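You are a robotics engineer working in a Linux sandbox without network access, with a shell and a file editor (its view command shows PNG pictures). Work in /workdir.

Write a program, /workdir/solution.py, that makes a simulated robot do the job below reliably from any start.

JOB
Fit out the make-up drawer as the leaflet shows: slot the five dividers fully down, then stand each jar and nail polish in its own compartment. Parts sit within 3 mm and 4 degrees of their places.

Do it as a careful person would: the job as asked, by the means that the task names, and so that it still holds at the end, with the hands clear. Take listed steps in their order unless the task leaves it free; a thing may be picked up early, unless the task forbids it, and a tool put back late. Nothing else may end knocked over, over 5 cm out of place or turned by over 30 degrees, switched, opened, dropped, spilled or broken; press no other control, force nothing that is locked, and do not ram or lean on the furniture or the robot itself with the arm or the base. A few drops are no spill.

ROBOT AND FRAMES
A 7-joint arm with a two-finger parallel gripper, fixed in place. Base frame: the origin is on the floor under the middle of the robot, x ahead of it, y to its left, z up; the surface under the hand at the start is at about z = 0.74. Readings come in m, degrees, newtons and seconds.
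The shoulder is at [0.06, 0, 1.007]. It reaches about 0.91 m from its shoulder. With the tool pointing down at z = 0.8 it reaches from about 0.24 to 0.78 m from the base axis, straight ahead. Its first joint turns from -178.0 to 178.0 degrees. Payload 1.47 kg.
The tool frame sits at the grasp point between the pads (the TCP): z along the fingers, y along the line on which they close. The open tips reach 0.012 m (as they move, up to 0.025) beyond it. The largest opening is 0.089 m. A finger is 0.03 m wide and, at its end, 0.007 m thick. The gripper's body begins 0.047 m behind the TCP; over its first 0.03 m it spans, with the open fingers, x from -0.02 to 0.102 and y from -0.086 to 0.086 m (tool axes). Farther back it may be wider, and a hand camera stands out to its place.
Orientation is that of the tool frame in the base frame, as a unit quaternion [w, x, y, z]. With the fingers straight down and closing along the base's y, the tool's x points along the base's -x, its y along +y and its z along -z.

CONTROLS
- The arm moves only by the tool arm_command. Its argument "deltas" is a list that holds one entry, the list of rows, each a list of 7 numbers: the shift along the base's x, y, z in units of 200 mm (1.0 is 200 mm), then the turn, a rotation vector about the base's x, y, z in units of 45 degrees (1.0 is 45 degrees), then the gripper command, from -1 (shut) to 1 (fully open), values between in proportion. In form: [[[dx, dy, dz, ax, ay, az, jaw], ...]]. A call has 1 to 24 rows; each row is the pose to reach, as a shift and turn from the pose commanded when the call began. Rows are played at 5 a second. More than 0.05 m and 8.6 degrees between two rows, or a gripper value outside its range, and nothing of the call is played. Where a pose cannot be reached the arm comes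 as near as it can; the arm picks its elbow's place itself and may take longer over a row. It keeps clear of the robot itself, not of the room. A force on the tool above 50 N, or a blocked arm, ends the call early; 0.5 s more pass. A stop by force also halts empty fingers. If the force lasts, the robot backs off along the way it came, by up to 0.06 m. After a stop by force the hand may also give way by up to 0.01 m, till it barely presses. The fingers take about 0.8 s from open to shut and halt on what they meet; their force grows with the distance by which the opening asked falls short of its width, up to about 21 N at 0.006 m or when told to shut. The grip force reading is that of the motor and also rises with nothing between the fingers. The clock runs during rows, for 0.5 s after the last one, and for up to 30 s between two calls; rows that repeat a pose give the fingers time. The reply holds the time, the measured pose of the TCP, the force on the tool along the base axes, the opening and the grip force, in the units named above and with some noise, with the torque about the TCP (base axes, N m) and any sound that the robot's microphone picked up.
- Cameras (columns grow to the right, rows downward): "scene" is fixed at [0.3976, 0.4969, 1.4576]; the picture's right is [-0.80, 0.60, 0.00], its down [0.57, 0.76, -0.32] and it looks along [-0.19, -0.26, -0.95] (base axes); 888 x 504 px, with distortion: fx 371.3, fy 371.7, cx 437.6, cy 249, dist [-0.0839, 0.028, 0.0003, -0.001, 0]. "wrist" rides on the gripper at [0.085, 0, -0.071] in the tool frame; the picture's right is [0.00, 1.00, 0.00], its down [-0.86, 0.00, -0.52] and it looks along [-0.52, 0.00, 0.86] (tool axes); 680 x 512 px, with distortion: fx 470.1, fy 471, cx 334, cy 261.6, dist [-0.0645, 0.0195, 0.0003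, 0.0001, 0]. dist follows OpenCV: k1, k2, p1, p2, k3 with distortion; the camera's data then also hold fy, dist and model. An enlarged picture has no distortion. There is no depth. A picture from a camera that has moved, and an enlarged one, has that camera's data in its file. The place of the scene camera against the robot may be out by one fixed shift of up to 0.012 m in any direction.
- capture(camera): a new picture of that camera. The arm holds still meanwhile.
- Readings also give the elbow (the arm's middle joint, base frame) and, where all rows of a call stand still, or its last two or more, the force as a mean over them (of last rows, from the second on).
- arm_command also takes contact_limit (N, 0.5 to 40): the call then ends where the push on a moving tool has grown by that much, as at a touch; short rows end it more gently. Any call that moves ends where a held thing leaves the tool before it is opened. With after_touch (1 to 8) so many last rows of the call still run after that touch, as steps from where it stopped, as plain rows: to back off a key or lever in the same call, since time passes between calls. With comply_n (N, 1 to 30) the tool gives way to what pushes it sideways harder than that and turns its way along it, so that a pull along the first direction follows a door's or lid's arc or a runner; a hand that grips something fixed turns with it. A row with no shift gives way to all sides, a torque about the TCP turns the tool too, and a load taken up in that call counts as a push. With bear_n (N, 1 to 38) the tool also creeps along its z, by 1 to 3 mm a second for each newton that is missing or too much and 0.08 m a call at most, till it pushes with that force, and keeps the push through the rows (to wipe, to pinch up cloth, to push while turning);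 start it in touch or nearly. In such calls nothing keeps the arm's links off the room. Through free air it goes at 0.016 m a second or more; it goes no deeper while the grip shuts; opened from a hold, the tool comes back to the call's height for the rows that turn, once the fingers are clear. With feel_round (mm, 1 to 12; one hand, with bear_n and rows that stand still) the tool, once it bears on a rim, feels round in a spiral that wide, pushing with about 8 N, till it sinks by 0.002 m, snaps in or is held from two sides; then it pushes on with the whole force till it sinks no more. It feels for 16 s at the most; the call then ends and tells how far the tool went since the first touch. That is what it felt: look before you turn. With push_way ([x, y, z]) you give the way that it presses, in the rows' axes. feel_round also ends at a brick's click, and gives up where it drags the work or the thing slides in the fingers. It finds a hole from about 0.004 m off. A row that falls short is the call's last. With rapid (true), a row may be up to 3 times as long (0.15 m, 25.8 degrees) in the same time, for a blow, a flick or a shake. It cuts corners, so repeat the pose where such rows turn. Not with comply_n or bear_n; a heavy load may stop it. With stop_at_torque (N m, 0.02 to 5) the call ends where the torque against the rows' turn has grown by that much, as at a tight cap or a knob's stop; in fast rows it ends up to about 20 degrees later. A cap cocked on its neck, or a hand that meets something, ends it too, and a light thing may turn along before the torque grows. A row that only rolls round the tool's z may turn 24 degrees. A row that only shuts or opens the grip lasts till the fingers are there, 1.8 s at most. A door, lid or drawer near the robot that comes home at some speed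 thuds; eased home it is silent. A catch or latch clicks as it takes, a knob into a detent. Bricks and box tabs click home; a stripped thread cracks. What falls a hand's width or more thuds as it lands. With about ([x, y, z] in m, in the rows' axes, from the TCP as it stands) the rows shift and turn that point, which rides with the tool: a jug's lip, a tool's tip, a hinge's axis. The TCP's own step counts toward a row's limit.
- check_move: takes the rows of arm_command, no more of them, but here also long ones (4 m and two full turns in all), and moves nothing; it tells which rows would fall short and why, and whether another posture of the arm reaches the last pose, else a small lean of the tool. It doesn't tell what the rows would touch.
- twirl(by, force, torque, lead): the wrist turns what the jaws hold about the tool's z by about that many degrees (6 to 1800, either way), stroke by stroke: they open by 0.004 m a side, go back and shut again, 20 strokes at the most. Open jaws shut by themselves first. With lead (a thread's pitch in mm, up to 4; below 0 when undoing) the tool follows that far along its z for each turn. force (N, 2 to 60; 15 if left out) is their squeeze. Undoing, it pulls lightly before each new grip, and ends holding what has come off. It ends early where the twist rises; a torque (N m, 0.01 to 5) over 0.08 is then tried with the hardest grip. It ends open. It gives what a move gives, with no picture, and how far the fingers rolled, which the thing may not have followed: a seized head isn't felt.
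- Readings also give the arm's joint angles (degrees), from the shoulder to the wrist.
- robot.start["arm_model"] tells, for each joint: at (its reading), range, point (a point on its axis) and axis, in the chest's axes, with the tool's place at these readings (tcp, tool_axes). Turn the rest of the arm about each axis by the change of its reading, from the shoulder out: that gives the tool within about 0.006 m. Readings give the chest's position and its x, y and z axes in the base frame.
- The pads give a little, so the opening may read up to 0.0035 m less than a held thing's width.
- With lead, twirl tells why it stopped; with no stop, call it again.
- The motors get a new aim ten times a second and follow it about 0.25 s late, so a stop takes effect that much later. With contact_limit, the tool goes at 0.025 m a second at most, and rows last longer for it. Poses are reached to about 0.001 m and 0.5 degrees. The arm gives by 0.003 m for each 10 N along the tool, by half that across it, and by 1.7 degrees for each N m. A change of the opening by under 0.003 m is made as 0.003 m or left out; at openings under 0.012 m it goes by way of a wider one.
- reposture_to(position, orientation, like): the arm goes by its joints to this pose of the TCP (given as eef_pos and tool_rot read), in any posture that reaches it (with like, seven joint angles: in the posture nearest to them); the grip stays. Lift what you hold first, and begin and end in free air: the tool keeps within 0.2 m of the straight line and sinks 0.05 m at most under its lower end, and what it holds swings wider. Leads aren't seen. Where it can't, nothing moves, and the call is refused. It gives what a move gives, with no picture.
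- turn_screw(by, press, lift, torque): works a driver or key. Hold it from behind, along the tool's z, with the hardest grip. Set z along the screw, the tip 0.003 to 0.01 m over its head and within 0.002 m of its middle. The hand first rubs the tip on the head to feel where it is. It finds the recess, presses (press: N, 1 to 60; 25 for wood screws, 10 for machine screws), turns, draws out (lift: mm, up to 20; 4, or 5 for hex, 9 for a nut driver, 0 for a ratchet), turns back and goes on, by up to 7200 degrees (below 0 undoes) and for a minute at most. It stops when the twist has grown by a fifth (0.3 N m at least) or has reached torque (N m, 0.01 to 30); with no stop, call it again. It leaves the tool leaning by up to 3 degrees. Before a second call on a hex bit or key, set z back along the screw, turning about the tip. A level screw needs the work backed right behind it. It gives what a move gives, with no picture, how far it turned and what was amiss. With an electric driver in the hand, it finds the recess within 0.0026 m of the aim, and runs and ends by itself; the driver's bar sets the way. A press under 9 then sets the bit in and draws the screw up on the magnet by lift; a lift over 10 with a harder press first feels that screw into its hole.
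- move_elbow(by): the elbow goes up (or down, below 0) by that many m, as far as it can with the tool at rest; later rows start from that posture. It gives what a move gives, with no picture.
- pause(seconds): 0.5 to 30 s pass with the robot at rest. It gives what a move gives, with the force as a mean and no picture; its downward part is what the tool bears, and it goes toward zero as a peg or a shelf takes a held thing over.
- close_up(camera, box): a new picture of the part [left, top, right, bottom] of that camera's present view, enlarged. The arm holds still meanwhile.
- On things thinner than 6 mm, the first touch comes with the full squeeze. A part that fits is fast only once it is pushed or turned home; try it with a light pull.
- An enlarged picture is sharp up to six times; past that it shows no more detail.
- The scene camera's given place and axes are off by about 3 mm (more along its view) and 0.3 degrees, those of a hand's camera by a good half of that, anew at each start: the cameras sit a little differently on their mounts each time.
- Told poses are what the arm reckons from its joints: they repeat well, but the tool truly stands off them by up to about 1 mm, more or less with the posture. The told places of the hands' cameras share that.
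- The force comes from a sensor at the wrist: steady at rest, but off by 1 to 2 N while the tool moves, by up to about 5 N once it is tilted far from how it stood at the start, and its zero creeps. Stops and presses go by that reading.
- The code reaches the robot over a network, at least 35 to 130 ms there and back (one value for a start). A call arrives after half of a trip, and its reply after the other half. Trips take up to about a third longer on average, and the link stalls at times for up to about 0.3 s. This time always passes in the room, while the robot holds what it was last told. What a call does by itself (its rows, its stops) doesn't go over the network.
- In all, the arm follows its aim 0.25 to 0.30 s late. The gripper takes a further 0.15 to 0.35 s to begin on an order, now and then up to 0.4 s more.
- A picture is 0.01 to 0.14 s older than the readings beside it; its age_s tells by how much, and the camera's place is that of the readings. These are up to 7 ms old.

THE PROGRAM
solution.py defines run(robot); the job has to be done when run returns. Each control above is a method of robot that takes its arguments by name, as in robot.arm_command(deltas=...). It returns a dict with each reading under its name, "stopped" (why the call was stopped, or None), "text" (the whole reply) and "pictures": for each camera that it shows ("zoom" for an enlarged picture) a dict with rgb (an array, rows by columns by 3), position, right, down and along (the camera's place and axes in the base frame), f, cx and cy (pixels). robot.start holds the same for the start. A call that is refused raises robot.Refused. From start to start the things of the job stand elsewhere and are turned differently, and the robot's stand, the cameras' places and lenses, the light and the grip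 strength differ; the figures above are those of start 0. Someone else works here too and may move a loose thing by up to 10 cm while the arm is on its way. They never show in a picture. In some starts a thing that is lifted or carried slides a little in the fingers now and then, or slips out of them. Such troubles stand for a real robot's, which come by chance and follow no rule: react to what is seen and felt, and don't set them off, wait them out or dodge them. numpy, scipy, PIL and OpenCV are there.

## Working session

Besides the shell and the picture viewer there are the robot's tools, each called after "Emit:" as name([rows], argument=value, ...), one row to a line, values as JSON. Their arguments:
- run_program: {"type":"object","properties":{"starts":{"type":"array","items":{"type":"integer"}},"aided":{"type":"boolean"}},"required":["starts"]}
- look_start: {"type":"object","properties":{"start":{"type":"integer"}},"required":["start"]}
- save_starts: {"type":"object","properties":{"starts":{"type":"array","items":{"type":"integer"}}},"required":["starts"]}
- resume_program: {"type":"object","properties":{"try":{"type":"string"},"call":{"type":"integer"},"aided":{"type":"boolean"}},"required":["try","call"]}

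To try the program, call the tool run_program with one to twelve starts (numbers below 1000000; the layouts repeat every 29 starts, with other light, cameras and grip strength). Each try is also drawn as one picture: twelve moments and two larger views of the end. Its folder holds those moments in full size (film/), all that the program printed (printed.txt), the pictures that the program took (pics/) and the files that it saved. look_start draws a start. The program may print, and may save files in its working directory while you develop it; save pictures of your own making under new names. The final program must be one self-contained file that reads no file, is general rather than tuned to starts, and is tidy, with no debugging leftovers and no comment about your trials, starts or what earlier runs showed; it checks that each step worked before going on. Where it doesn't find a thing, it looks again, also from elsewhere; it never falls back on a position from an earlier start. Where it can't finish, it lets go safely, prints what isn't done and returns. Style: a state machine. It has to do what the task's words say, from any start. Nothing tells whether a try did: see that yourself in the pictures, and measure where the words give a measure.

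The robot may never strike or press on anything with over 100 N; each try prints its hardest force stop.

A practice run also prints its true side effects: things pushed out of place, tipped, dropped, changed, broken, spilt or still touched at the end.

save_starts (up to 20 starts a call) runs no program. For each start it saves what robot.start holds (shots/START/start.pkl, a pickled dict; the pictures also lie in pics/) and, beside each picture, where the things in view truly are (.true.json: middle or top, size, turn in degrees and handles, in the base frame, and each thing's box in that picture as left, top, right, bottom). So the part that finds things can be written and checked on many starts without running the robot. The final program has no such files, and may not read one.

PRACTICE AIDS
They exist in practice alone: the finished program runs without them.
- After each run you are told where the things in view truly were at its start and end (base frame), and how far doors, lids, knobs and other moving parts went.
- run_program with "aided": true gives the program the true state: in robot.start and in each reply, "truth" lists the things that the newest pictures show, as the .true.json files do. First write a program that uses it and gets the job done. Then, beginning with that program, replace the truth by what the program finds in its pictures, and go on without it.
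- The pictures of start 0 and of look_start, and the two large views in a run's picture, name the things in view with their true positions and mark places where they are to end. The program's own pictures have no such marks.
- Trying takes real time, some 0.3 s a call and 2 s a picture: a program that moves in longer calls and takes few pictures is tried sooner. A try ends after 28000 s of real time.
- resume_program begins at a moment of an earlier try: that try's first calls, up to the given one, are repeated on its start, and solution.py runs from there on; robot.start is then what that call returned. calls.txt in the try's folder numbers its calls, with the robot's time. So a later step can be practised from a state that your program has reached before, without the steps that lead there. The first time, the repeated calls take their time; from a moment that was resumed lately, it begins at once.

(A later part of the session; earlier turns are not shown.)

```bash
cd /workdir; sed -n 1,330p dev/src/p7_job.py
```

```text
# ---------------------------------------------------------------- the job

# How far each part of a pose may be off (x, y, z, then the turns about them) when it is fitted.
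LEVEL = (0.02, 0.02, 0.0005, 0.1 * DEG, 0.1 * DEG, 3 * DEG)
LOOSE = (0.02, 0.02, 0.004, 0.5 * DEG, 0.5 * DEG, 3 * DEG)
STOOD = (0.01, 0.005, 0.0005, 0.2 * DEG, 0.1 * DEG, 2 * DEG)
WIDE = (14, 8, 4, 2.5, 2)

ALL_GREEN = Body(np.array([(-2, -2, TABLE_Z, 2, 2, BOARD_Z, GREEN)]), np.eye(4))
TOLERANCE = 0.0025
LEAST_SUPPORT = {'jar': 0.55, 'nail polish': 0.42}


def stood(pose):
    """A divider's pose put upright on the board, with x pointing away from the robot."""
    away = pose if pose[:2, 0] @ pose[:2, 3] > 0 else pose @ HALF_TURN
    return level_pose((*pose[:2, 3], BOARD_Z + DIVIDER_HEIGHT / 2), yaw_of(away))


@dataclass(eq=False)
class Part:
    """A divider or an item: its model, and its place in the drawer's frame."""
    name: str
    kind: str
    model: object
    place: np.ndarray = None
    done: bool = False
    astray: bool = False
    picks: int = 0
    presses: int = 0
    failures: int = 0
    missed_at: np.ndarray = None
    aimed_at: np.ndarray = None


class Job:
    MOST_TROUBLES, MOST_PICKS = 30, 12

    def __init__(self, robot):
        self.arm = Arm(robot)
        self.kinematics = self.arm.kinematics
        self.drawer = self.board = self.plan = None
        self.leaflets, self.dividers, self.items = [], [], []
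        self.drawer_found = self.calibrated = self.surveyed = self.inspected = False
        self.part = self.move = self.hold = self.taken_at = None
        self.close_views, self.troubles = [], []

    def run(self):
        state = self.choose
        while state:
            try:
                state = state()
            except (Trouble, self.arm.robot.Refused) as trouble:
                self.troubles.append(str(trouble))
                state = self.recover if len(self.troubles) < self.MOST_TROUBLES + 4 else None
        self.report()

    def report(self):
        missing = [p.name for p in self.dividers + self.items if not p.done]
        if missing or not self.dividers:
            print('Not done:', ', '.join(missing) if self.dividers else 'any of it', '-', *self.troubles[-1:])
        else:
            print('The drawer is fitted out.')

    # -- what is known of the scene

    def fitted_drawer(self):
        """The drawer with the dividers that are in it."""
        boxes = [placed_boxes(d.model.boxes, d.place) for d in self.dividers if d.done]
        return Body(np.vstack([self.drawer.boxes, *boxes]), self.drawer.pose)

    def surroundings(self, but=None):
        """All things that have been found, apart from the drawer and its dividers."""
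        parts = [d for d in self.dividers if not d.done] + self.items
        things = [p.model for p in parts if p is not but and p.model.pose is not None]
        return [thing for thing in (self.board, *self.leaflets, *things) if thing]

    def scene(self, but=None):
        return [self.fitted_drawer(), *self.surroundings(but)]

    def in_drawer(self, x, y, z):
        return apply(self.drawer.pose, (x, y, z))

    @property
    def back(self):
        """The direction from the drawer's front to its back."""
        return yaw_of(self.drawer.pose) + np.pi / 2

    # -- looking

    @property
    def variation(self):
        """A turn that gives other views after a failure."""
        return (0, 35, -35)[self.part.failures % 3] * DEG

    def look(self, target, distance, yaw, lean=0.0):
        """A picture of the target from the hand, which leans and turns further if it has to."""
        for swing, more in product((0, 40, -40, 90, -90, 180), range(0, 46, 5)):
            pose = camera_aim(target, distance, yaw + swing * DEG, lean + more * DEG)
            if self.kinematics.reaches(pose) and clearance(pose, FULL_OPENING, self.scene()) > 0.02:
                self.arm.travel(pose)
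                self.arm.grip(FULL_OPENING)
                return self.arm.view()
        raise Trouble('there is no pose to look from')

    def track_drawer(self, view, spread=LEVEL):
        """Fit the drawer in a view, searching for it if it has been moved. What is in it goes along."""
        drawer, others = self.fitted_drawer(), self.surroundings() if self.board else [ALL_GREEN]
        fit = fit_thing([view], drawer, spread, others)
        if fit.support < 0.6:
            pose, _ = seek_body(view, drawer, 0.12, 24 * DEG)
            fit = max(fit, fit_thing([view], drawer.at(pose), spread, others, WIDE), key=lambda f: f.count)
        note('drawer', fit)
        self.drawer_found = fit.support > 0.5 and fit.count >= 30
        if not self.drawer_found:
            raise Trouble('the drawer is not seen')
        self.drawer.pose = level_pose((*fit.pose[:2, 3], BOARD_Z), yaw_of(fit.pose))
        for part in self.dividers + self.items:
            if part.done:
                part.model.pose = self.drawer.pose @ part.place
        return fit

    def locate(self, part, views, wanted):
        """Find an item in some views and put its model there. Returns how well it fits, or zero."""
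        others = self.scene(part)
        fit = locate_item(views, part.model, others, wanted)
        note('locate', part.name, fit)
        if fit.support < LEAST_SUPPORT[part.kind]:
            return 0.0
        part.model.pose = grounded(part.model.at(fit.pose), [self.drawer, self.board])
        part.model.pose = refit_item(views, part.model, others).pose
        return fit.support

    def misplacement(self, part):
        """Look straight down on an item in the drawer. Returns how far it stands from its place."""
        view = self.look((self.drawer.pose @ part.place)[:3, 3], 0.27, self.back + self.variation, 31 * DEG)
        self.track_drawer(view)
        place = self.drawer.pose @ part.place
        fit = refit_item([view], part.model.at(place), self.scene(part))
        note('placed', part.name, fit, apply(invert(self.drawer.pose), fit.pose[:3, 3]) - part.place[:3, 3])
        if fit.support < 0.6:
            raise Trouble(f'the {part.name} does not stand in its compartment')
        part.model.pose = fit.pose
        return gap(fit.pose, place)[0]

    # -- states: what comes next

    def choose(self):
        """Name the first step that is still to be done. An item that fails twice waits for the others."""
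        waiting = ([d for d in self.dividers if not d.done][:1]
                   or sorted((i for i in self.items if not i.done), key=lambda i: i.failures // 2))
        self.part = next((p for p in waiting if p.picks < self.MOST_PICKS), None)
        if len(self.troubles) >= self.MOST_TROUBLES or (waiting and not self.part):
            return self.withdraw
        if not self.drawer_found:
            return self.find_drawer
        if not self.calibrated:
            return self.calibrate_camera
        if not self.plan:
            return self.read_leaflet
        if not self.board:
            return self.find_rack
        if self.part in self.dividers:
            return self.find_divider
        if not self.surveyed:
            return self.survey_items
        if self.part:
            return self.find_item
        return self.withdraw if self.inspected else self.inspect

    def recover(self):
        """After a trouble: put back what is held, and get the hand into free air."""
        arm, part = self.arm, self.part
        if part:
            part.failures, part.astray = part.failures + 1, True
        if self.hold is not None and arm.holding:
            arm.carry(shifted(self.taken_at, UP * 0.05), max(self.taken_at[2, 3] + HOVER, 0.90), 0.06)
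            arm.feel(shifted(self.taken_at, -UP * 0.003), 5)
            part.model.pose = arm.pose @ self.hold
            self.release(arm.opening + 0.010)
        elif self.hold is not None:
            fallen = arm.pose @ self.hold
            part.model.pose, self.hold = shifted(fallen, UP * (BOARD_Z - fallen[2, 3])), None
        arm.move(arm.raised(arm.aim, Arm.TRAVEL_Z), 0.015)
        return self.choose

    def withdraw(self):
        self.arm.move(self.arm.raised(self.arm.aim, 1.0, self.arm.free_radius))
        return None

    # -- states: getting to know the scene

    def find_drawer(self):
        """Search the scene camera's picture first, then look round with the hand."""
        arm = self.arm
        azimuths = sorted(np.arange(-90, 91, 36) * DEG, key=lambda a: -heading(a) @ arm.pose[:3, 3])
        for azimuth in (None, *azimuths):
            if azimuth is not None:
                arm.travel(camera_aim(0.55 * heading(azimuth) + BOARD_Z * UP, 0.5, azimuth, 31 * DEG))
            pose, score = seek_drawer(arm.view('scene' if azimuth is None else 'wrist'))
            note('seek', pose, score)
            if score > 0.55:
                self.drawer = Body(drawer_boxes(), pose)
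                view = self.look(self.in_drawer(0, 0.02, 0), 0.45, self.back, 31 * DEG)
                self.drawer.pose, score = seek_body(view, self.fitted_drawer(), 0.12, 24 * DEG)
                note('seek', self.drawer.pose, score)
                if score > 0.5:
                    self.track_drawer(view, LOOSE)
                    return self.choose
        raise Trouble('the drawer is not found')

    def calibrate_camera(self):
        """Views of the drawer from several sides tell how the hand's camera really sits."""
        fits = []
        for distance, side, lean in ((0.45, 0, 31), (0.29, 90, 10), (0.29, -90, 10), (0.29, 0, 10)):
            view = self.look(self.in_drawer(0, 0, 0.02), distance, self.back + side * DEG, lean * DEG)
            fits.append(self.track_drawer(view, LOOSE))
        self.arm.mounting = calibrate(fits)
        note('mounting', self.arm.mounting)
        self.track_drawer(view)
        self.calibrated = True
        return self.choose

    def find_leaflet(self, x, y):
        """Look for a leaflet that stands about there, in the drawer's frame. It becomes an obstacle."""
        view = self.look(self.in_drawer(0.92 * x, y + 0.03, 0.07), 0.47, self.back, 62 * DEG)
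        pose, score = seek_leaflet(view, self.drawer.pose @ level_pose((x, y, TABLE_Z - BOARD_Z), 0))
        note('leaflet', pose, score)
        if score < 0.5:
            return None
        self.leaflets.append(Body(np.array([(-CARD_HALF, 0, -0.1, CARD_HALF, CARD_HEIGHT, 0, OTHER)]), pose @ CARD))
        return view, pose

    def read_leaflet(self):
        for y, x in product((0.24, 0.31, 0.17), (0, -0.12, 0.12)):
            self.leaflets = []
            found = self.find_leaflet(x, y)
            if found:
                view, pose = found
                self.plan = read_plan(self.arm.close_up(view, plan_corners(pose)), pose)
                note('plan', self.plan)
            if self.plan:
                self.arm.free_radius = pose[:3, 3] @ pose[:3, 1] - 0.07
                x, y, _ = apply(invert(self.drawer.pose), pose[:3, 3])
                self.find_leaflet(x + 2 * CARD_HALF + 0.06, y + 0.04)
                return self.choose
        raise Trouble('the leaflet cannot be read')

    def find_rack(self):
        """Fit the board, which carries the rack with the dividers."""
        rack = [placed_boxes(divider_boxes(kind), rack_pose(x)) for kind, x in RACK]
        board = Body(np.vstack([board_boxes(), *rack]), self.drawer.pose)
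        views = [self.look(self.in_drawer(0.26, 0.02, 0), 0.47, self.back, 31 * DEG)]
        for x in (-0.24, -0.14, -0.34):
            views.append(self.look(self.in_drawer(x, 0.02, 0), 0.47, self.back, 31 * DEG))
            pose, _ = seek_body(views[-1], board, 0.14, 24 * DEG, WHITE)
            fit = fit_thing(views, board.at(pose), LEVEL, [self.drawer], WIDE)
            note('board', fit)
            if fit.support > 0.6:
                self.board = Body(board_boxes(), level_pose((*fit.pose[:2, 3], BOARD_Z), yaw_of(fit.pose)))
                self.dividers = [Part(f'{kind} divider', kind, Body(divider_boxes(kind), self.board.pose @ rack_pose(x)))
                                 for kind, x in RACK]
                self.items = [Part(f'{colour} {kind}', kind, Turned(colour, kind, None),
                                   make_pose((*self.plan[colour], FLOOR_TOP))) for colour, kind in ITEMS]
                return self.choose
        raise Trouble('the rack is not found')

    # -- taking and aiming, for all parts

    def close_in(self, tool):
        """Bring the open fingers round the part, from just above it."""
        self.part.picks += 1
        if self.arm.feel(tool, 5, 0.004):
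            self.arm.move(backed(self.arm.aim, 0.03), 0.01)
            raise Trouble('the fingers met something')

    def take(self, grasp):
        """Grip, check the width and lift."""
        arm, opening = self.arm, self.arm.asked
        arm.grip(0.0)
        note('gripped', arm.reading)
        if not arm.holding or not -0.005 < arm.opening - grasp.width < 0.0036:
            arm.grip(opening)
            arm.move(backed(arm.aim, 0.03), 0.01)
            raise Trouble('the part is not between the fingers')
        self.hold, self.taken_at = invert(grasp.tool), arm.aim
        arm.move(shifted(arm.aim, UP * 0.02), 0.007)

    def release(self, opening):
        self.hold = None
        self.arm.grip(opening)

    def tool_over(self, pose, height):
        """The tool's pose with the held part at a height over a pose."""
        return shifted(pose @ invert(self.hold), UP * height)

    def aim_over_place(self):
        """Follow the drawer until the held part hangs over its place."""
        part, arm = self.part, self.arm
        for _ in range(4):
            part.model.pose = arm.pose @ self.hold
            self.track_drawer(arm.view())
            place = self.drawer.pose @ part.place
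            if np.linalg.norm((place - part.model.pose)[:2, 3]) < 0.008:
                return place
            arm.carry(self.tool_over(place, HOVER), arm.aim[2, 3], 0.0)
        raise Trouble('the drawer does not stay put')

    # -- states: dividers

    def find_divider(self):
        """Look straight down on the divider where it should stand."""
        part, pose = self.part, self.part.model.pose
        if not part.astray:
            view = self.look(pose[:3, 3] + UP * 0.02, 0.29, yaw_of(stood(pose)), 31 * DEG)
            fit = fit_thing([view], part.model, STOOD, self.scene(part))
            note('divider', fit)
            if fit.support > 0.7 and fit.sigma[0] < 0.001:
                part.model.pose = stood(fit.pose)
                if self.divider_grasp(part):
                    return self.pick_divider
        return self.search_divider

    def search_divider(self):
        """Find a divider in any posture: first where it was last, then all along the board."""
        part = self.part
        for spot in (part.model.pose[:3, 3], *(self.in_drawer(x, 0, 0) for x in (-0.25, 0, 0.3))):
            view = self.look(0.8 * spot + 0.2 * self.in_drawer(0, 0, 0), 0.42, self.back + self.variation, 31 * DEG)
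```

```bash
cd /workdir; sed -n 330,620p dev/src/p7_job.py
```

```text
            view = self.look(0.8 * spot + 0.2 * self.in_drawer(0, 0, 0), 0.42, self.back + self.variation, 31 * DEG)
            self.track_drawer(view)
            others = self.scene(part)
            traces = [Traces(view, others, self.board)]
            line = trace_line(traces)
            if line is not None:
                traces += [Traces(self.look(line[:3, 3], 0.33, yaw_of(line) + side + self.variation), others, self.board)
                           for side in (-np.pi / 2, np.pi / 2)]
                fit = locate_divider(traces, part.kind, others)
                note('stray', fit, fit.pose[2, :3])
                if fit.support > 0.55 and fit.count > 40:
                    part.model.pose, self.close_views = fit.pose, [t.view for t in traces]
                    return self.judge_divider
        raise Trouble(f'a {part.name} is not found')

    def judge_divider(self):
        """It may stand ready to be taken, or sit in a slot already; else it has to be righted."""
        part, pose, others = self.part, self.part.model.pose, self.scene(self.part)
        for slot in self.free_slots():
            x, y, z = apply(invert(self.drawer.pose @ slot), pose[:3, 3])
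            askew = abs((pose[:3, 0] @ (self.drawer.pose @ slot)[:3, 1:3]))
            if (max(abs(x), abs(y), abs(z) / 4) < 0.004 and (askew < (0.025, 0.07)).all() and tilt_of(pose) < 10 * DEG
                    and part.presses < 2):
                part.place = slot
                return self.press_divider
        if tilt_of(pose) < 4 * DEG and abs(pose[2, 3] - stood(pose)[2, 3]) < 0.003:
            part.model.pose = stood(fit_thing(self.close_views, part.model.at(stood(pose)), STOOD, others).pose)
            if self.divider_grasp(part):
                return self.pick_divider
        return self.plan_rescue

    def plan_rescue(self):
        """Right a fallen divider. If there is no room for that, its neighbour goes first, or it is pushed free."""
        part = self.part
        planner = RescuePlanner(self.arm, part.model, self.scene(part), self.board, part.failures)
        rescue = planner.next_rescue(part.kind, self.drawer)
        if not rescue or part.failures > 3:
            for other in self.dividers:
                if other.kind == part.kind and not (other is part or other.done or other.astray) and self.divider_grasp(other):
                    self.part, part.failures = other, 0
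                    return self.find_divider
            self.move = planner.next_push(part.kind)
            if self.move:
                note('shove', *self.move)
                return self.push_fallen
        if not rescue:
            raise Trouble('there is no way to take a fallen divider')
        self.move = rescue
        note('rescue', self.move.grasp.width, self.move.taking.entry, self.move.taking.tool, self.move.taking.opening, self.move.target, self.move.setting.tool, self.move.grasp.tool[:3, 3])
        return self.lift_fallen

    def push_fallen(self):
        (start, end), arm = self.move, self.arm
        arm.travel(shifted(start, UP * 0.06))
        arm.grip(0.0)
        self.close_in(start)
        arm.feel(end, 8)
        arm.move(shifted(arm.aim, 0.1 * (start - end)[:3, 3]))
        arm.move(shifted(arm.aim, UP * 0.06), 0.015)
        self.part.failures, self.part.astray = 0, True
        return self.choose

    def lift_fallen(self):
        arm, taking = self.arm, self.move.taking
        arm.grip(taking.opening)
        arm.travel(stand_off(taking.entry))
        arm.true_up(backed(taking.entry, 0.03))
        self.close_in(taking.entry)
        arm.feel(taking.tool, 8, 0.004)
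        self.take(self.move.grasp)
        return self.set_fallen

    def set_fallen(self):
        """Lower it until it bears, let go, and leave the way that a hand would come."""
        part, arm, setting = self.part, self.arm, self.move.setting
        arm.travel(shifted(setting.tool, UP * 0.06), 0.98)
        arm.feel(shifted(setting.tool, -UP * 0.012), 6)
        note('laid', arm.pose, (arm.pose - setting.tool)[:3, 3] * 1e3, arm.reading)
        self.release(setting.opening)
        part.model.pose, part.astray, part.failures = self.move.target, tilt_of(self.move.target) > DEG, 0
        arm.feel(shifted(arm.aim, (setting.entry - setting.tool)[:3, 3]), 4)
        arm.move(backed(arm.aim, 0.045), 0.008)
        return self.choose

    def free_slots(self):
        taken = [d.place[:3, 3] for d in self.dividers if d.done and d.kind == self.part.kind]
        return [slot for slot in slot_poses(self.part.kind) if not any(np.allclose(slot[:3, 3], t) for t in taken)]

    def divider_grasp(self, part):
        """A grasp at the middle of a standing divider, as deep as there is room for and as upright as reach allows."""
        for z, lean in product((0, 0.007), np.arange(0, 41, 4) * DEG):
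            grasp = pad_grasp(np.array([0.012 * np.tan(lean), 0, z]), DIVIDER_THICK, lean, 0.0)
            tool = part.model.pose @ grasp.tool
            if self.kinematics.reaches(tool, shifted(tool, UP * 0.06)) and clearance(tool, 0.018, self.scene(part)) > 0.002:
                return grasp
        return None

    def pick_divider(self):
        part, arm, grasp = self.part, self.arm, self.divider_grasp(self.part)
        tool = part.model.pose @ grasp.tool
        arm.travel(shifted(tool, UP * 0.06))
        arm.grip(0.018)
        arm.true_up(shifted(tool, UP * 0.035))
        fit = fit_thing([arm.view()], part.model, (0.0002, *STOOD[1:]), self.scene(part), reaches=WIDE)
        note('hover', fit)
        if fit.support < 0.6 or gap(fit.pose, part.model.pose)[0] > 0.003:
            raise Trouble('the divider has moved')
        self.close_in(tool)
        self.take(grasp)
        arm.move(shifted(tool, UP * 0.06), 0.015)
        return self.carry_divider

    def carry_divider(self):
        part, slot = self.part, self.free_slots()[0]
        options = []
        for place in (slot, slot @ HALF_TURN):
            tool = self.tool_over(self.drawer.pose @ place, 0)
            if self.kinematics.reaches(tool, shifted(tool, UP * HOVER)):
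                options.append((abs(self.kinematics.polar(tool)[3]), place))
        if not options:
            raise Trouble('the slot is out of reach')
        part.place = min(options, key=lambda o: o[0])[1]
        hover = self.tool_over(self.drawer.pose @ part.place, HOVER)
        self.arm.carry(hover, hover[2, 3], 0.06)
        return self.slot_divider

    def slot_divider(self):
        part, arm = self.part, self.arm
        stop_height = Slotting(arm, self.hold, self.aim_over_place(), DIVIDER_LENGTH[part.kind]).lower()
        self.release(0.014)
        arm.move(shifted(arm.aim, UP * 0.06))
        part.model.pose = self.drawer.pose @ part.place
        part.done = stop_height < 0.0012
        return self.choose if part.done else self.press_divider

    def press_divider(self):
        """Press on its top edge near both ends with the shut fingers; that also tells its height."""
        part, arm, heights = self.part, self.arm, []
        part.model.pose, part.presses = self.drawer.pose @ part.place, part.presses + 1
        for x in np.array((-1, 1, -1)) * (DIVIDER_LENGTH[part.kind] / 2 - 0.035):
            press = pad_grasp(np.array([x, 0, DIVIDER_HEIGHT / 2]), 0.0, 0.0, 0.0)
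            tool = min((part.model.pose @ press.tool @ spin for spin in EITHER_WAY),
                       key=lambda t: abs(wrap(self.kinematics.polar(t)[3] - 0.3)))
            if not heights:
                arm.travel(shifted(tool, UP * 0.05))
                arm.grip(0.0)
            arm.move(shifted(tool, UP * 0.05))
            arm.feel(shifted(tool, -UP * 0.006), 10)
            heights.append(arm.pose[2, 3] - tool[2, 3])
            arm.move(shifted(tool, UP * 0.05))
        note('pressed', np.array(heights) * 1e3)
        if max(heights[1:]) > 0.002:
            raise Trouble('the divider is not fully down')
        part.done = True
        return self.choose

    # -- states: jars and nail polishes

    def overview(self, x):
        return self.look(self.in_drawer(x, -0.01, 0), 0.46, self.back - np.pi / 2 + self.variation, 31 * DEG)

    def survey_items(self):
        views = [self.overview(x) for x in (0.10, 0.32)]
        self.track_drawer(views[0])
        for part in self.items:
            self.locate(part, views, lambda seed: True)
        self.surveyed = True
        return self.choose

    def search_item(self):
        """Look over the whole table for an item, though not again where it was just missed."""
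        part, views = self.part, []
        missed_at, part.missed_at = part.missed_at, None
        for x in (0.32, 0.10, -0.12, -0.34, 0.5):
            views.append(self.overview(x))
            if x == 0.10:
                self.track_drawer(views[-1])
            if len(views) > 1 and self.locate(
                    part, views[-2:], lambda seed: missed_at is None or np.linalg.norm(seed - missed_at) > 0.025):
                return self.find_item
        raise Trouble(f'the {part.name} is not found')

    def find_item(self):
        """Close views from two sides, and from above if need be, give the item's place and posture."""
        part = self.part
        if part.model.pose is None:
            return self.search_item
        middle, support = part.model.middle, 0.0
        azimuth = np.arctan2(middle[1], middle[0]) + self.variation
        self.close_views = []
        for side, lean in ((-55, 0), (55, 0), (0, 31)):
            self.close_views.append(self.look(middle, 0.27, azimuth + side * DEG, lean * DEG))
            if side >= 0 and support < 0.75:
                support = self.locate(part, self.close_views, lambda seed: np.linalg.norm(seed - middle) < 0.16)
            if support >= 0.75:
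                break
        if not support:
            part.model.pose, part.missed_at = None, middle
            raise Trouble(f'the {part.name} is not where it was')
        if np.linalg.norm(part.model.middle - middle) > 0.04:
            raise Trouble(f'the {part.name} has moved')
        in_place = gap(part.model.pose, self.drawer.pose @ part.place)[0] < 0.012
        return self.check_item if in_place and tilt_of(part.model.pose) < 2 * DEG else self.plan_move

    def plan_move(self):
        """The jaws centre what they grip, so a slight move aims off by what the last one missed across them."""
        part = self.part
        planner = Planner(self.arm, part.model, self.scene(part), self.board, part.failures)
        move = self.move = planner.next_move(self.drawer.pose @ part.place)
        if move.slight and part.aimed_at is not None:
            across = (move.target @ move.setting.tool)[:3, 1]
            miss = across @ (part.model.pose - self.drawer.pose @ part.aimed_at)[:3, 3]
            move.target = shifted(move.target, -across * np.clip(miss, -TOLERANCE, TOLERANCE))
        note('move', self.move.final, part.model.pose @ self.move.taking.tool, self.move.target @ self.move.setting.tool, self.move.opening, self.move.taking.tool[:3, 3] * 1e3, 180 - tilt_of(self.move.taking.tool) / DEG, self.move.slight)
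        return self.pick_item

    def pick_item(self):
        """Take it. Before a slight move it has just been measured; else a last look comes first."""
        part, arm, move = self.part, self.arm, self.move
        arm.grip(move.opening)
        arm.travel(stand_off(part.model.pose @ move.taking.tool))
        if not move.slight:
            view, others = arm.view(), self.scene(part)
            fit = refit_item([view], part.model, others)
            note('hover', fit)
            if fit.support < 0.3 or np.linalg.norm(part.model.at(fit.pose).middle - part.model.middle) > 0.005:
                raise Trouble(f'the {part.name} has moved')
            part.model.pose = refit_item([view, *self.close_views], part.model, others).pose
            note('refined', part.model.pose)
        tool = part.model.pose @ move.taking.tool
        arm.true_up(backed(tool, 0.03))
        self.close_in(tool)
        self.take(move.setting)
        return self.set_item if move.slight else self.carry_item

    def carry_item(self):
        arm, move = self.arm, self.move
        hover = self.tool_over(move.target, HOVER)
        if max(tilt_of(pose @ UPSIDE_DOWN) for pose in (arm.aim, hover)) > 28 * DEG:
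            arm.travel(hover)
        else:
            arm.carry(hover, max(hover[2, 3], 0.90), 0.03)
        if move.final:
            move.target = self.aim_over_place()
        arm.true_up(self.tool_over(move.target, HOVER - 0.015))
        return self.set_item

    def set_item(self):
        """Lower the item until it touches, and let go."""
        part, arm, move = self.part, self.arm, self.move
        if not arm.feel(self.tool_over(move.target, 0.008), 4, 0.005):
            arm.true_up(arm.aim)
            arm.feel(self.tool_over(move.target, -0.006), 3.5, 0.0015)
        height = (arm.pose @ self.hold - move.target)[2, 3]
        note('set', arm.pose @ self.hold, (arm.pose @ self.hold - move.target)[:3, 3] * 1e3, arm.reading)
        if height > 0.02:
            raise Trouble(f'something is in the way of the {part.name}')
        self.release(move.setting.width + RELEASE)
        part.model.pose = move.target
        part.aimed_at = invert(self.drawer.pose) @ move.target if move.final else None
        arm.move(shifted(arm.aim, UP * 0.025), 0.008)
        return self.check_item if move.final else self.choose

    def check_item(self):
        """Measure it from above; if it stands off its place, it is moved by that much."""
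        part = self.part
        part.done = self.misplacement(part) < min(TOLERANCE, 0.0015 + 0.0002 * part.picks)
        return self.choose if part.done or part.picks >= self.MOST_PICKS else self.plan_move

    def inspect(self):
        """A last look at each thing in the drawer."""
        for part in self.items:
            self.part, part.done = part, False
            part.done = self.misplacement(part) < TOLERANCE
        self.inspected = all(part.done for part in self.items)
        return self.choose


def note(*what):
    pass


def run(robot):
    Job(robot).run()
```

```bash
cd /workdir; ls runs | tail -30; cat dev/lg.sh; cat dev/wrap.py; cat dev/ev.py
```

```text
017_start5
017_start7
017_start8
017_start9
018_start0
018_start3
018_start7
018_start9
019_start0
019_start12
019_start3
019_start9
020_start0
020_start1
020_start16
020_start2
020_start20
020_start5
021_start291
021_start292
021_start294
021_start296
021_start297
021_start298
021_start300
021_start301
021_start303
021_start304
021_start305
021_start306
#!/bin/bash
# lg.sh dir [pattern to start from] [lines]
grep -vE "^\[[0-9]+\] h " runs/$1/log.txt | sed -E 's/ sig \[[^]]*\]//; s/ +/ /g; s/stopped in row ([0-9]+): the force.*/STOP \1/' | awk -v p="${2:-.}" '$0~p{f=1} f' | head -${3:-60} | cut -c1-${4:-190}


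# ======== development wrapper (not part of the final program)
import pickle as _pk
_LOG = []
_LAST = {}


def _fmt(x):
    if isinstance(x, Fit) and x.pose is None:
        return 'Fit(None)'
    if isinstance(x, Fit):
        return 'Fit(%s yaw %.2f tilt %.2f sup %.2f n %d sig %s)' % ((x.pose[:3, 3] * 1e3).round(1), yaw_of(x.pose) / DEG, tilt_of(x.pose) / DEG, x.support, x.count, np.r_[x.sigma[:3] * 1e3, x.sigma[3:] / DEG].round(2))
    if isinstance(x, dict) and 'eef_pos' in x:
        return 'R(%s F%s T%s w%.1f ff%s %s)' % ((np.array(x['eef_pos']) * 1e3).round(1), x['force'], x['torque'], x['gripper_width'] * 1e3, x['finger_force'], x['stopped'] or '')
    if isinstance(x, np.ndarray) and x.shape == (4, 4):
        return 'P(%s yaw %.2f tilt %.1f)' % ((x[:3, 3] * 1e3).round(1), yaw_of(x) / DEG, tilt_of(x) / DEG)
    if isinstance(x, np.ndarray) and x.shape == (6,):
        return str(np.r_[x[:3] * 1e3, x[3:] / DEG].round(2))
    if isinstance(x, np.ndarray):
        return str(x.round(4))
    if isinstance(x, float):
        return '%.4g' % x
    return str(x)


def note(*what):
    _LOG.append('[%d] ' % _LAST.get('n', 0) + ' '.join(_fmt(w) for w in what))


class _Proxy:
    def __init__(self, robot):
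        self._r, self.start, self.Refused, self.calls = robot, robot.start, robot.Refused, []

    def __getattr__(self, name):
        def call(**kw):
            _LAST['n'] = len(self.calls) + 1
            try:
                r = getattr(self._r, name)(**kw)
            except self.Refused as e:
                self.calls.append((name, kw, 'refused: %s' % e))
                note('REFUSED', name, e)
                raise
            keep = dict(r)
            keep['pictures'] = {c: {k: v for k, v in p.items() if k != 'rgb'} for c, p in r['pictures'].items()}
            self.calls.append((name, kw, keep))
            if r.get('stopped') and 'contact_limit' not in kw:
                note('STOP', name, r['stopped'])
            for line in r['text'].split('\n'):
                if any(w in line for w in ('sound', 'heard', 'thud', 'click', 'out of reach')):
                    note('TEXT', line)
            return r
        return call


_run = run


def run(robot):
    import traceback, time
    proxy = _Proxy(robot)
    for name, f in list(vars(Job).items()):
        if callable(f) and f.__code__.co_argcount == 1 and not name.startswith('_') and name not in ('run', 'fitted_drawer', 'obstacles', 'holding', 'scene', 'surroundings', 'choose', 'report', 'aim_over_place', 'variation'):
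            def wrapped(self, f=f, name=name):
                note('==', name, getattr(self.part, 'name', ''))
                try:
                    return f(self)
                except Trouble as e:
                    note('TROUBLE', name, e)
                    raise
            wrapped.__name__ = name
            setattr(Job, name, wrapped)
    t0 = time.process_time()
    try:
        _run(proxy)
    except Exception:
        note(traceback.format_exc())
        print('CRASH', traceback.format_exc()[-400:])
    note('cpu', time.process_time() - t0)
    open('log.txt', 'w').write('\n'.join(_LOG) + '\n')
    _pk.dump((robot.start, proxy.calls), open('calls.pkl', 'wb'))
import sys; sys.path.insert(0,'/workdir/dev')
from dv import *
from collections import Counter
for d in sorted(glob.glob('runs/%s_*'%sys.argv[1])):
    r=Run(d); T=truths(r); s=d[5:]+' '
    if 'make-up drawer' in T:
        t=T['make-up drawer']; D=r.fitpose('drawer'); yaw=yaw_of(D)
        c=np.array(t['centre'])+0.0125*heading(yaw+np.pi/2); D=level_pose((c[0],c[1],BOARD_Z),yaw)
        for c,k in ITEMS:
            t=T.get(c+' '+k)
            if t:
                p=apply(invert(D),t['centre']); e=min((p[:2]-q for q in np.array(COMPARTMENTS)),key=np.linalg.norm)
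                s+='%s(%.1f,%.1f) '%(c[0:2],*e*1e3) if np.linalg.norm(e)<.02 else c[:2]+'-- '
    s+=' snags '+','.join(m.group(2) for m in re.finditer(r'seated (\S+) (\d+)',r.log))+' stops '+','.join('%.1f'%float(m.group(1)) for m in re.finditer(r'seated (\S+) (\d+)',r.log))
    s+=' picks %d cpu %s'%(r.log.count('gripped'),re.search(r'cpu (\S+)',r.log).group(1))
    print(s)
    for k,v in Counter(re.findall(r'TROUBLE (.*)',r.log)+re.findall(r'\] (REFUSED.*|TEXT.*|pressed.*|LOST)',r.log)).items(): print('      ',v,k[:150])
```

```bash
cd /workdir; python3 dev/ev.py 021; awk '/== slot_divider/{c++} c>=1' runs/021_start298/log.txt | grep -E " h | SNAG|seated|== slot|drawer" | sed -E 's/ sig \[[^]]*\]//; s/ +/ /g' | head -170
```

```text
021_start291 pi(0.3,0.5) ye(-0.2,-0.4) bl(1.8,-0.0) te(-0.6,-1.4) pu(0.6,-0.0) re(0.6,1.6)  snags 1,3,0,3,0 stops 0.8,-0.3,0.2,-0.3,-0.5 picks 11 cpu 28.63
021_start292 pi(0.7,-0.3) ye(0.1,-1.1) bl(0.7,-0.3) te(-0.6,0.8) pu(-1.4,-1.2) re(-0.1,-1.3)  snags 1,1,1,2,0 stops 0.5,-0.2,-0.5,-0.3,-0.2 picks 13 cpu 34.58
021_start294 pi(-0.0,-0.3) ye(-1.2,-0.3) bl(0.0,-0.8) te(0.0,-1.4) pu(-1.0,0.7) re(0.5,-0.6)  snags 1,4,1,0,3 stops -0.3,-0.4,-0.5,-0.3,0.5 picks 11 cpu 26.82
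021_start296 pi(-1.0,1.0) ye(-0.1,0.4) bl(0.5,0.6) te(-0.3,-0.6) pu(0.1,0.0) re(0.3,0.0)  snags 0,0,1,1,0 stops -0.3,-0.3,0.7,-0.4,0.5 picks 13 cpu 28.21
021_start297 pi(0.2,-1.1) ye(0.2,0.1) bl(1.2,0.3) te(0.0,-0.9) pu(0.6,-0.8) re(1.0,-1.1)  snags 10,0,0,1,0 stops 2.1,15.2,0.3,-0.6,-0.6 picks 13 cpu 31.94
       1 carry_item stopped in row 4: the held thing left the tool; the commanded pose is now the measured one
       1 pressed [ 0.0167 -0.1833 -0.1833]
       1 pressed [ 0.0167 -0.4833  0.0167]
021_start298 pi(1.1,-0.3) ye(0.1,-0.7) bl(2.1,-0.8) te(-1.9,-0.7) pu(-1.4,0.3) re(-1.9,0.7)  snags 2,1,1,15,2 stops 0.1,7.3,-0.2,0.4,0.1 picks 14 cpu 31.44
       1 pressed [-0.5833 -0.3833 -0.5833]
021_start300 pi(0.3,-0.6) ye(1.6,0.8) bl(1.2,-0.7) te(0.3,0.4) pu(2.2,-0.2) re(-0.2,-0.3)  snags 0,1,0,0,1 stops 0.6,-0.3,-0.1,0.2,0.6 picks 13 cpu 33.63
021_start301 pi(1.1,0.4) ye(1.3,1.7) bl(1.1,0.9) te(0.0,0.7) pu(-1.2,-0.2) re(-0.1,0.9)  snags 2,1,1,1,2 stops 0.3,0.2,-0.0,-0.4,-0.6 picks 12 cpu 27.08
021_start303 pi(0.2,-0.0) ye(0.4,0.8) bl(-0.5,0.0) te(-0.3,-0.2) pu(0.4,-0.8) re(-0.5,-1.1)  snags 1,0,2,2,0 stops -0.3,-0.2,0.6,-0.1,-0.1 picks 11 cpu 28.88
021_start304 pi(-1.3,-1.0) ye(-0.5,-0.4) bl(-2.0,0.1) te(-1.7,0.1) pu(-0.8,-0.3) re(-1.1,-0.6)  snags 2,1,1,0,1 stops 8.1,0.3,4.9,3.7,0.1 picks 12 cpu 33.97
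       1 carry_item stopped in row 12: the held thing left the tool; the commanded pose is now the measured one
       1 find_item the yellow jar is not where it was
       1 pressed [0.4167 0.4167 0.2167]
       1 pressed [0.3167 0.5167 0.2167]
       1 pressed [0.3167 0.1167 0.4167]
021_start305 pi(-0.2,-0.5) ye(0.1,1.3) bl(0.6,-0.2) te(-0.5,-0.4) pu(-0.3,0.1) re(0.7,0.5)  snags 2,0,0,1,1 stops -0.1,-0.1,0.3,-0.5,-0.2 picks 12 cpu 31.55
       1 pick_item the red nail polish has moved
       1 find_item the red nail polish has moved
021_start306 pi(-0.7,0.8) ye(-1.2,-0.8) bl(0.8,-0.9) te(-0.5,0.3) pu(-0.1,-2.1) re(0.8,-0.1)  snags 0,0,5,8,0 stops 6.0,-0.1,-0.4,0.1,0.0 picks 14 cpu 34
       1 pressed [-0.5833 -0.6833 -0.4833]
[39] == slot_divider long divider
[40] drawer Fit([522. 300.7 748.7] yaw -89.57 tilt 0.08 sup 0.87 n 55)
[43] h 85.5 [ 0.3 -0.3 -0.2] [0.05 0.04 0.01]
[44] h 83 [ 0.4 -0.1 -0.2] [0.02 0.06 0. ]
[45] h 80.5 [ 0.4 -0.3 -0.4] [0.03 0.04 0.01]
[46] h 78 [ 0.1 -0.2 -0.2] [0.03 0. 0.01]
[47] h 75.5 [-0. -0.2 -0.2] [ 0.03 -0.02 0.01]
[48] h 73 [-0. -0.2 0. ] [ 0.02 -0. 0. ]
[49] h 70.5 [-0. -0.4 -0.2] [ 0.06 -0.02 0.02]
[50] h 68 [ 0.1 -0.4 -0.3] [ 0.06 -0.02 0.02]
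[51] h 65.5 [-0.1 0. -0.4] [-0.01 -0.05 -0.01]
[52] h 63 [ 0.1 -0.1 -0.3] [ 0.01 -0.01 0. ]
[53] h 60.5 [ 0.1 -0. -0.3] [-0. -0.01 -0.01]
[54] h 58 [-1. -0.2 1.2] [-0. -0.2 -0.03]
[55] h 61 [-0.1 -0.4 -0.1] [ 0.06 -0.04 0.01]
[55] SNAG 0.1 [-0.8 0. 0. 0. 0. 0. ]
[57] h 58.5 [-0.3 -0.3 0.2] [ 0.01 -0.06 -0.03]
[58] h 56 [-1.3 -0.3 1.5] [ 0.03 -0.2 -0.01]
[59] h 59 [-0. -0.4 -0.2] [ 0.06 -0.02 0.01]
[59] SNAG 0.2 [-0.8 0. 0. 0. 0. 0. ]
[61] h 56.5 [ 0. 0. -0.4] [-0.01 -0.04 -0.02]
[62] h 54 [ 0.2 -0. -0.1] [-0.01 0.02 -0.01]
[63] h 51.5 [ 0.2 -0. -0.2] [-0.01 0.01 -0.01]
[64] h 49 [ 0.5 -0.2 -0.4] [0.03 0.04 0. ]
[65] h 46.5 [-0.1 -0.2 -0.4] [ 0.02 -0.05 0. ]
[66] h 44 [0.5 0.3 0.7] [ 0.03 0.13 -0.05]
[67] h 41.5 [ 0.5 0.3 -0.2] [ 0.03 0.02 -0.06]
[68] h 39 [ 0.4 -0.1 0. ] [ 0.01 0.04 -0.09]
[69] h 36.5 [ 0.3 -0.1 0. ] [ 0. 0. -0.08]
[70] h 34 [ 0.4 -0.1 0.1] [ 0.01 0.05 -0.08]
[71] h 31.5 [ 0.3 -0. 0. ] [-0.02 0.02 -0.09]
[72] h 29 [ 0.3 -0.1 0.1] [ 0. 0.02 -0.07]
[73] h 26.5 [ 0.2 -0. 0.1] [ 0.01 0.02 -0.07]
[74] h 24 [ 0.4 -0.1 -0.1] [-0.02 0.06 -0.08]
[75] h 21.5 [-0. -0.2 -0.4] [ 0.01 -0.03 -0.08]
[76] h 18 [-0. -0.3 -0.3] [ 0.03 -0.02 -0.07]
[77] h 14.5 [-0. -0.1 -0.1] [ 0.02 -0.01 -0.06]
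[78] h 11 [ 0.1 -0.2 0. ] [ 0.06 -0.01 -0.06]
[79] h 7.5 [ 0.2 -0.4 -0.6] [ 0.04 -0.01 -0.07]
[80] h 4 [ 0.3 -0.2 -0.2] [ 0.03 0.02 -0.07]
[81] h 0.5 [0.2 0.1 0.4] [-0. 0.03 -0.08]
[82] h -3 [-0.7 2.1 6.3] [ 0. 0.16 -0.08]
[83] h -6.5 [-0.7 3.2 11.3] [ 0.02 0.13 -0.1 ]
[84] seated 0.05258 2 [-1.6549 0.4806 0. ]
[107] == slot_divider long divider
[108] drawer Fit([521.8 300.1 748.9] yaw -89.55 tilt 0.20 sup 0.93 n 88)
[111] h 85.5 [-0.4 -0.1 -0.1] [ 0.02 -0.08 0. ]
[112] h 83 [-0.1 0. 0.1] [-0.01 -0.01 -0. ]
[113] h 80.5 [-0.2 -0.1 0.1] [ 0.01 -0.03 0. ]
[114] h 78 [-0.3 0. 0. ] [-0. -0.05 -0. ]
[115] h 75.5 [-0.2 0.4 0.1] [-0.07 -0.03 -0.02]
[116] h 73 [-0.2 0. -0.1] [-0.01 -0.05 -0. ]
[117] h 70.5 [-0.3 0.1 -0.1] [-0.02 -0.04 -0.01]
[118] h 68 [-0.3 -0.1 0. ] [ 0. -0.05 0. ]
[119] h 65.5 [-2.3 -0.1 1.9] [-0.03 -0.29 -0.04]
[120] h 68.5 [-0.3 0.1 -0.1] [-0.02 -0.05 -0.01]
[120] SNAG 0.1 [-0.8 0. 0. 0. 0. 0. ]
[122] h 66 [-0.2 0.2 -0.2] [-0.04 -0.03 -0.01]
[123] h 63.5 [-0.1 0.1 -0.2] [-0.01 -0.02 -0.01]
[124] h 61 [-0.3 -0.1 0.1] [ 0.01 -0.04 0. ]
[125] h 58.5 [-0.1 0.2 0.1] [-0.05 0.01 -0.02]
[126] h 56 [-0.8 0. 0.1] [-0.03 -0.04 -0.02]
[127] h 53.5 [-0.5 0.1 -0.2] [-0.01 -0.04 0.01]
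[128] h 51 [-0.1 0.1 0.1] [-0.01 -0.01 -0.01]
[129] h 48.5 [-0.1 -0.4 0.5] [-0.07 -0.06 -0.1 ]
[130] h 46 [-0.2 -0.8 -0.1] [-0.01 -0.01 -0.13]
[131] h 43.5 [-0.3 -0.2 0.2] [-0.01 -0.05 -0.16]
[132] h 41 [-0.3 0. 0.5] [-0. -0.07 -0.14]
[133] h 38.5 [-0.4 0.1 0.4] [-0.02 -0.06 -0.14]
[134] h 36 [-0.2 0.1 0.1] [-0.03 -0.06 -0.07]
[135] h 33.5 [-0.3 0.1 0.2] [-0. -0.05 -0.07]
[136] h 31 [-0.1 0.2 0.1] [-0.03 -0.02 -0.09]
[137] h 28.5 [-0.2 0.2 0. ] [-0.03 -0.03 -0.07]
[138] h 26 [-0.5 0.2 -0.2] [-0.04 -0.09 -0.08]
[139] h 23.5 [-0.1 0.4 0.3] [-0.06 -0.01 -0.1 ]
[140] h 21 [-0.1 0.2 0.1] [-0.03 -0. -0.01]
[141] h 17.5 [-0.2 0.3 0. ] [-0.04 -0.03 -0.02]
[142] h 14 [-0.1 0.3 0. ] [-0.05 -0. -0.02]
[143] h 10.5 [-0.3 0.3 0.1] [-0.05 -0.04 -0.02]
[144] h 7 [0.7 0.3 2.1] [-0.04 0.19 -0.02]
[145] h 3.5 [-0.8 2.8 7.4] [-0.1 0.11 -0.02]
[146] seated 7.265 1 [-0.8304 -0.0902 0. ]
[181] == slot_divider short divider
[182] drawer Fit([522.5 300.8 749.6] yaw -89.57 tilt 0.07 sup 0.89 n 88)
[185] h 85.5 [ 0.1 -0. -0.3] [0. 0. 0.]
[186] h 83 [ 0.2 0.1 -0.1] [-0. 0.04 0. ]
[187] h 80.5 [0.3 0.3 0. ] [-0.05 0.05 0. ]
[188] h 78 [ 0.2 0.1 -0.3] [-0.01 0.04 0. ]
[189] h 75.5 [ 0.3 -0.1 -0.4] [0.02 0.06 0. ]
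[190] h 73 [ 0. 0.1 -0.3] [-0.01 0. 0. ]
[191] h 70.5 [-0.1 0. -0.3] [ 0.02 -0.02 0. ]
[192] h 68 [ 0. 0.1 -0.3] [-0.01 0. 0.01]
[193] h 65.5 [ 0.1 -0. -0.2] [ 0. 0. -0.01]
[194] h 63 [ 0.1 -0. -0.2] [0.01 0. 0. ]
[195] h 60.5 [ 0. 0. -0.3] [ 0.01 -0.01 0. ]
[196] h 58 [-0. -0.2 -0.3] [ 0.06 -0.01 0. ]
[197] h 55.5 [-0.1 -0.1 -0.4] [ 0.02 -0.01 0. ]
[198] h 53 [ 0.3 -0.2 -0.5] [0.05 0.05 0.01]
[199] h 50.5 [ 0.1 -0.1 -0.4] [0.02 0.01 0. ]
[200] h 48 [ 0.2 0.1 -0.3] [-0. 0.04 0. ]
[201] h 45.5 [ 0.1 -0.1 -0.2] [0.03 0. 0. ]
[202] h 43 [ 0.1 -0.1 -0.3] [0.02 0.01 0. ]
[203] h 40.5 [-1.7 -0.8 2.8] [-0.02 -0.32 -0.01]
[204] h 43.5 [ 0.1 0.3 -0.1] [-0.05 0.01 0. ]
[204] SNAG 0.1 [-0.8 0. 0. 0. 0. 0. ]
[206] h 41 [-0.5 -0.6 0.9] [-0.01 -0.16 -0.06]
[207] h 38.5 [ 0.1 -0.4 -0.2] [ 0.01 0.04 -0.04]
[208] h 36 [ 0.3 -0.3 -0.1] [ 0. 0.03 -0.04]
[209] h 33.5 [-0.1 -0.3 -0.2] [-0.05 -0.01 -0.06]
[210] h 31 [ 0.2 -0.3 -0.3] [-0.01 0.01 -0.03]
[211] h 28.5 [ 0.2 -0.1 -0.6] [-0.01 0.04 -0.02]
[212] h 26 [ 0.3 -0.3 -0.5] [ 0.04 0.06 -0.01]
[213] h 23.5 [ 0.2 -0. -0.6] [-0.01 0.04 -0.01]
[214] h 21 [ 0.1 -0.4 -0.3] [ 0.07 0.01 -0.01]
[215] h 17.5 [0. 0.1 0. ] [-0.02 -0.01 0. ]
[216] h 14 [ 0. 0.2 -0.4] [-0.03 0.01 0. ]
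[217] h 10.5 [-0.2 0. -0.4] [-0.02 -0.03 -0.02]
[218] h 7 [ 0.1 -0.1 -0.3] [-0.01 0.03 -0.02]
[219] h 3.5 [ 0.1 -0.3 -0.5] [ 0.01 0.01 -0.03]
[220] h -4.597e-14 [ 0.1 -0. -0.1] [-0.01 -0.02 -0.01]
[221] h -3.5 [-1.9 -1.3 4.8] [-0.02 -0.13 -0.06]
[222] h -7 [-2.4 -2.8 10.7] [ 0. 0. -0.05]
[223] seated -0.1718 1 [-1.2242 -0.2647 0. ]
[246] == slot_divider short divider
[247] drawer Fit([522.1 301.3 748.9] yaw -89.45 tilt 0.02 sup 0.88 n 91)
[250] h 85.5 [0.1 0.1 0.1] [-0.01 -0.01 0. ]
[251] h 83 [0. 0. 0.1] [ 0.01 -0.02 0. ]
[252] h 80.5 [0.1 0.2 0.1] [-0.04 0. 0. ]
[253] h 78 [ 0.1 -0.1 0.1] [0.02 0.01 0.01]
[254] h 75.5 [ 0.1 -0. 0.3] [0.01 0. 0.01]
[255] h 73 [0.3 0.2 0.1] [-0.02 0.05 0. ]
[256] h 70.5 [ 0.1 -0.1 0.2] [0.01 0. 0. ]
[257] h 68 [ 1.1 -0.3 0.1] [0.03 0.01 0.02]
[258] h 65.5 [ 0.7 -0.3 0.1] [0.03 0.01 0.02]
[259] h 63 [ 0.2 -0.1 0.1] [ 0.03 -0.02 0. ]
[260] h 60.5 [-0.1 0. -0.1] [-0. -0.04 0. ]
[261] h 58 [ 0.1 -0. 0.1] [ 0.02 -0.01 0. ]
[262] h 55.5 [ 0.2 -0. 0.2] [0.01 0.02 0.01]
[263] h 53 [0.2 0.1 0.1] [-0. 0.01 0. ]
[264] h 50.5 [ 0.1 -0. 0.2] [0.01 0. 0. ]
[265] h 48 [0.1 0.3 0.3] [-0.04 0. 0. ]
[266] h 45.5 [0.1 0.2 0.4] [-0.03 -0.01 0. ]
[267] h 43 [ 0.6 -1.6 1.5] [ 0.03 -0.14 -0.14]
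[268] h 46 [ 0.5 -0. -0.1] [ 0.03 -0.02 0. ]
[268] SNAG 0.1 [ 0. -0.8 0. 0. 0. 0. ]
[270] h 43.5 [-0. -0.8 1.2] [ 0.02 -0.12 -0.07]
[271] h 46.5 [0.1 0.2 0.1] [-0.02 -0.01 -0.01]
[271] SNAG 0 [ 0. -0.8 0. 0. 0. 0. ]
[273] h 44 [ 0.3 -0. 0.1] [ 0.02 -0.01 0. ]
[274] h 41.5 [-0.2 -0.6 2.8] [ 0.02 -0.15 -0.13]
[275] h 44.5 [0.3 0.4 0.1] [-0.06 -0.01 -0.01]
[275] SNAG 0 [0. 0.7 0. 0. 0. 0. ]
[277] h 42 [ 0.4 -0.4 2. ] [ 0.01 -0.13 -0.1 ]
[278] h 45 [-0.2 0.2 -0.1] [-0.03 -0.05 0. ]
[278] SNAG 0.1 [0.8 0. 0. 0. 0. 0. ]
[280] h 42.5 [-0.5 -0.9 1.8] [ 0.01 -0.17 -0.09]
[281] h 45.5 [-0.1 0.1 0.1] [ 0.01 -0.03 -0.01]
[281] SNAG 0 [ 0. -0.8 0. 0. 0. 0. ]
[283] h 43 [-0.1 -0.4 0.3] [ 0.04 -0.05 -0.03]
[284] h 40.5 [-1.9 -0.7 3.3] [ 0.01 -0.24 -0.13]
[285] h 43.5 [ 0.1 -0.3 0.4] [ 0. -0.01 -0.02]
[285] SNAG 0 [-0.8 0. 0. 0. 0. 0. ]
[287] h 41 [0.2 0.3 3. ] [-0.02 0.02 -0.11]
[288] h 44 [ 0.3 -0. 0. ] [0.01 0.03 0.01]
[288] SNAG 0 [ 0. -1.4 0. 0. 0. 0. ]
[290] h 41.5 [1.5 1.9 3. ] [-0. 0.34 -0.15]
[291] h 44.5 [0.8 0.9 0.1] [ 0. 0.04 -0.08]
[291] SNAG 0 [0.8 0.8 0. 0. 0. 0. ]
[293] h 42 [0.6 0.9 1.7] [ 0.04 0.2 -0.09]
[294] h 45 [0.4 0.1 0. ] [0.01 0.07 0. ]
```

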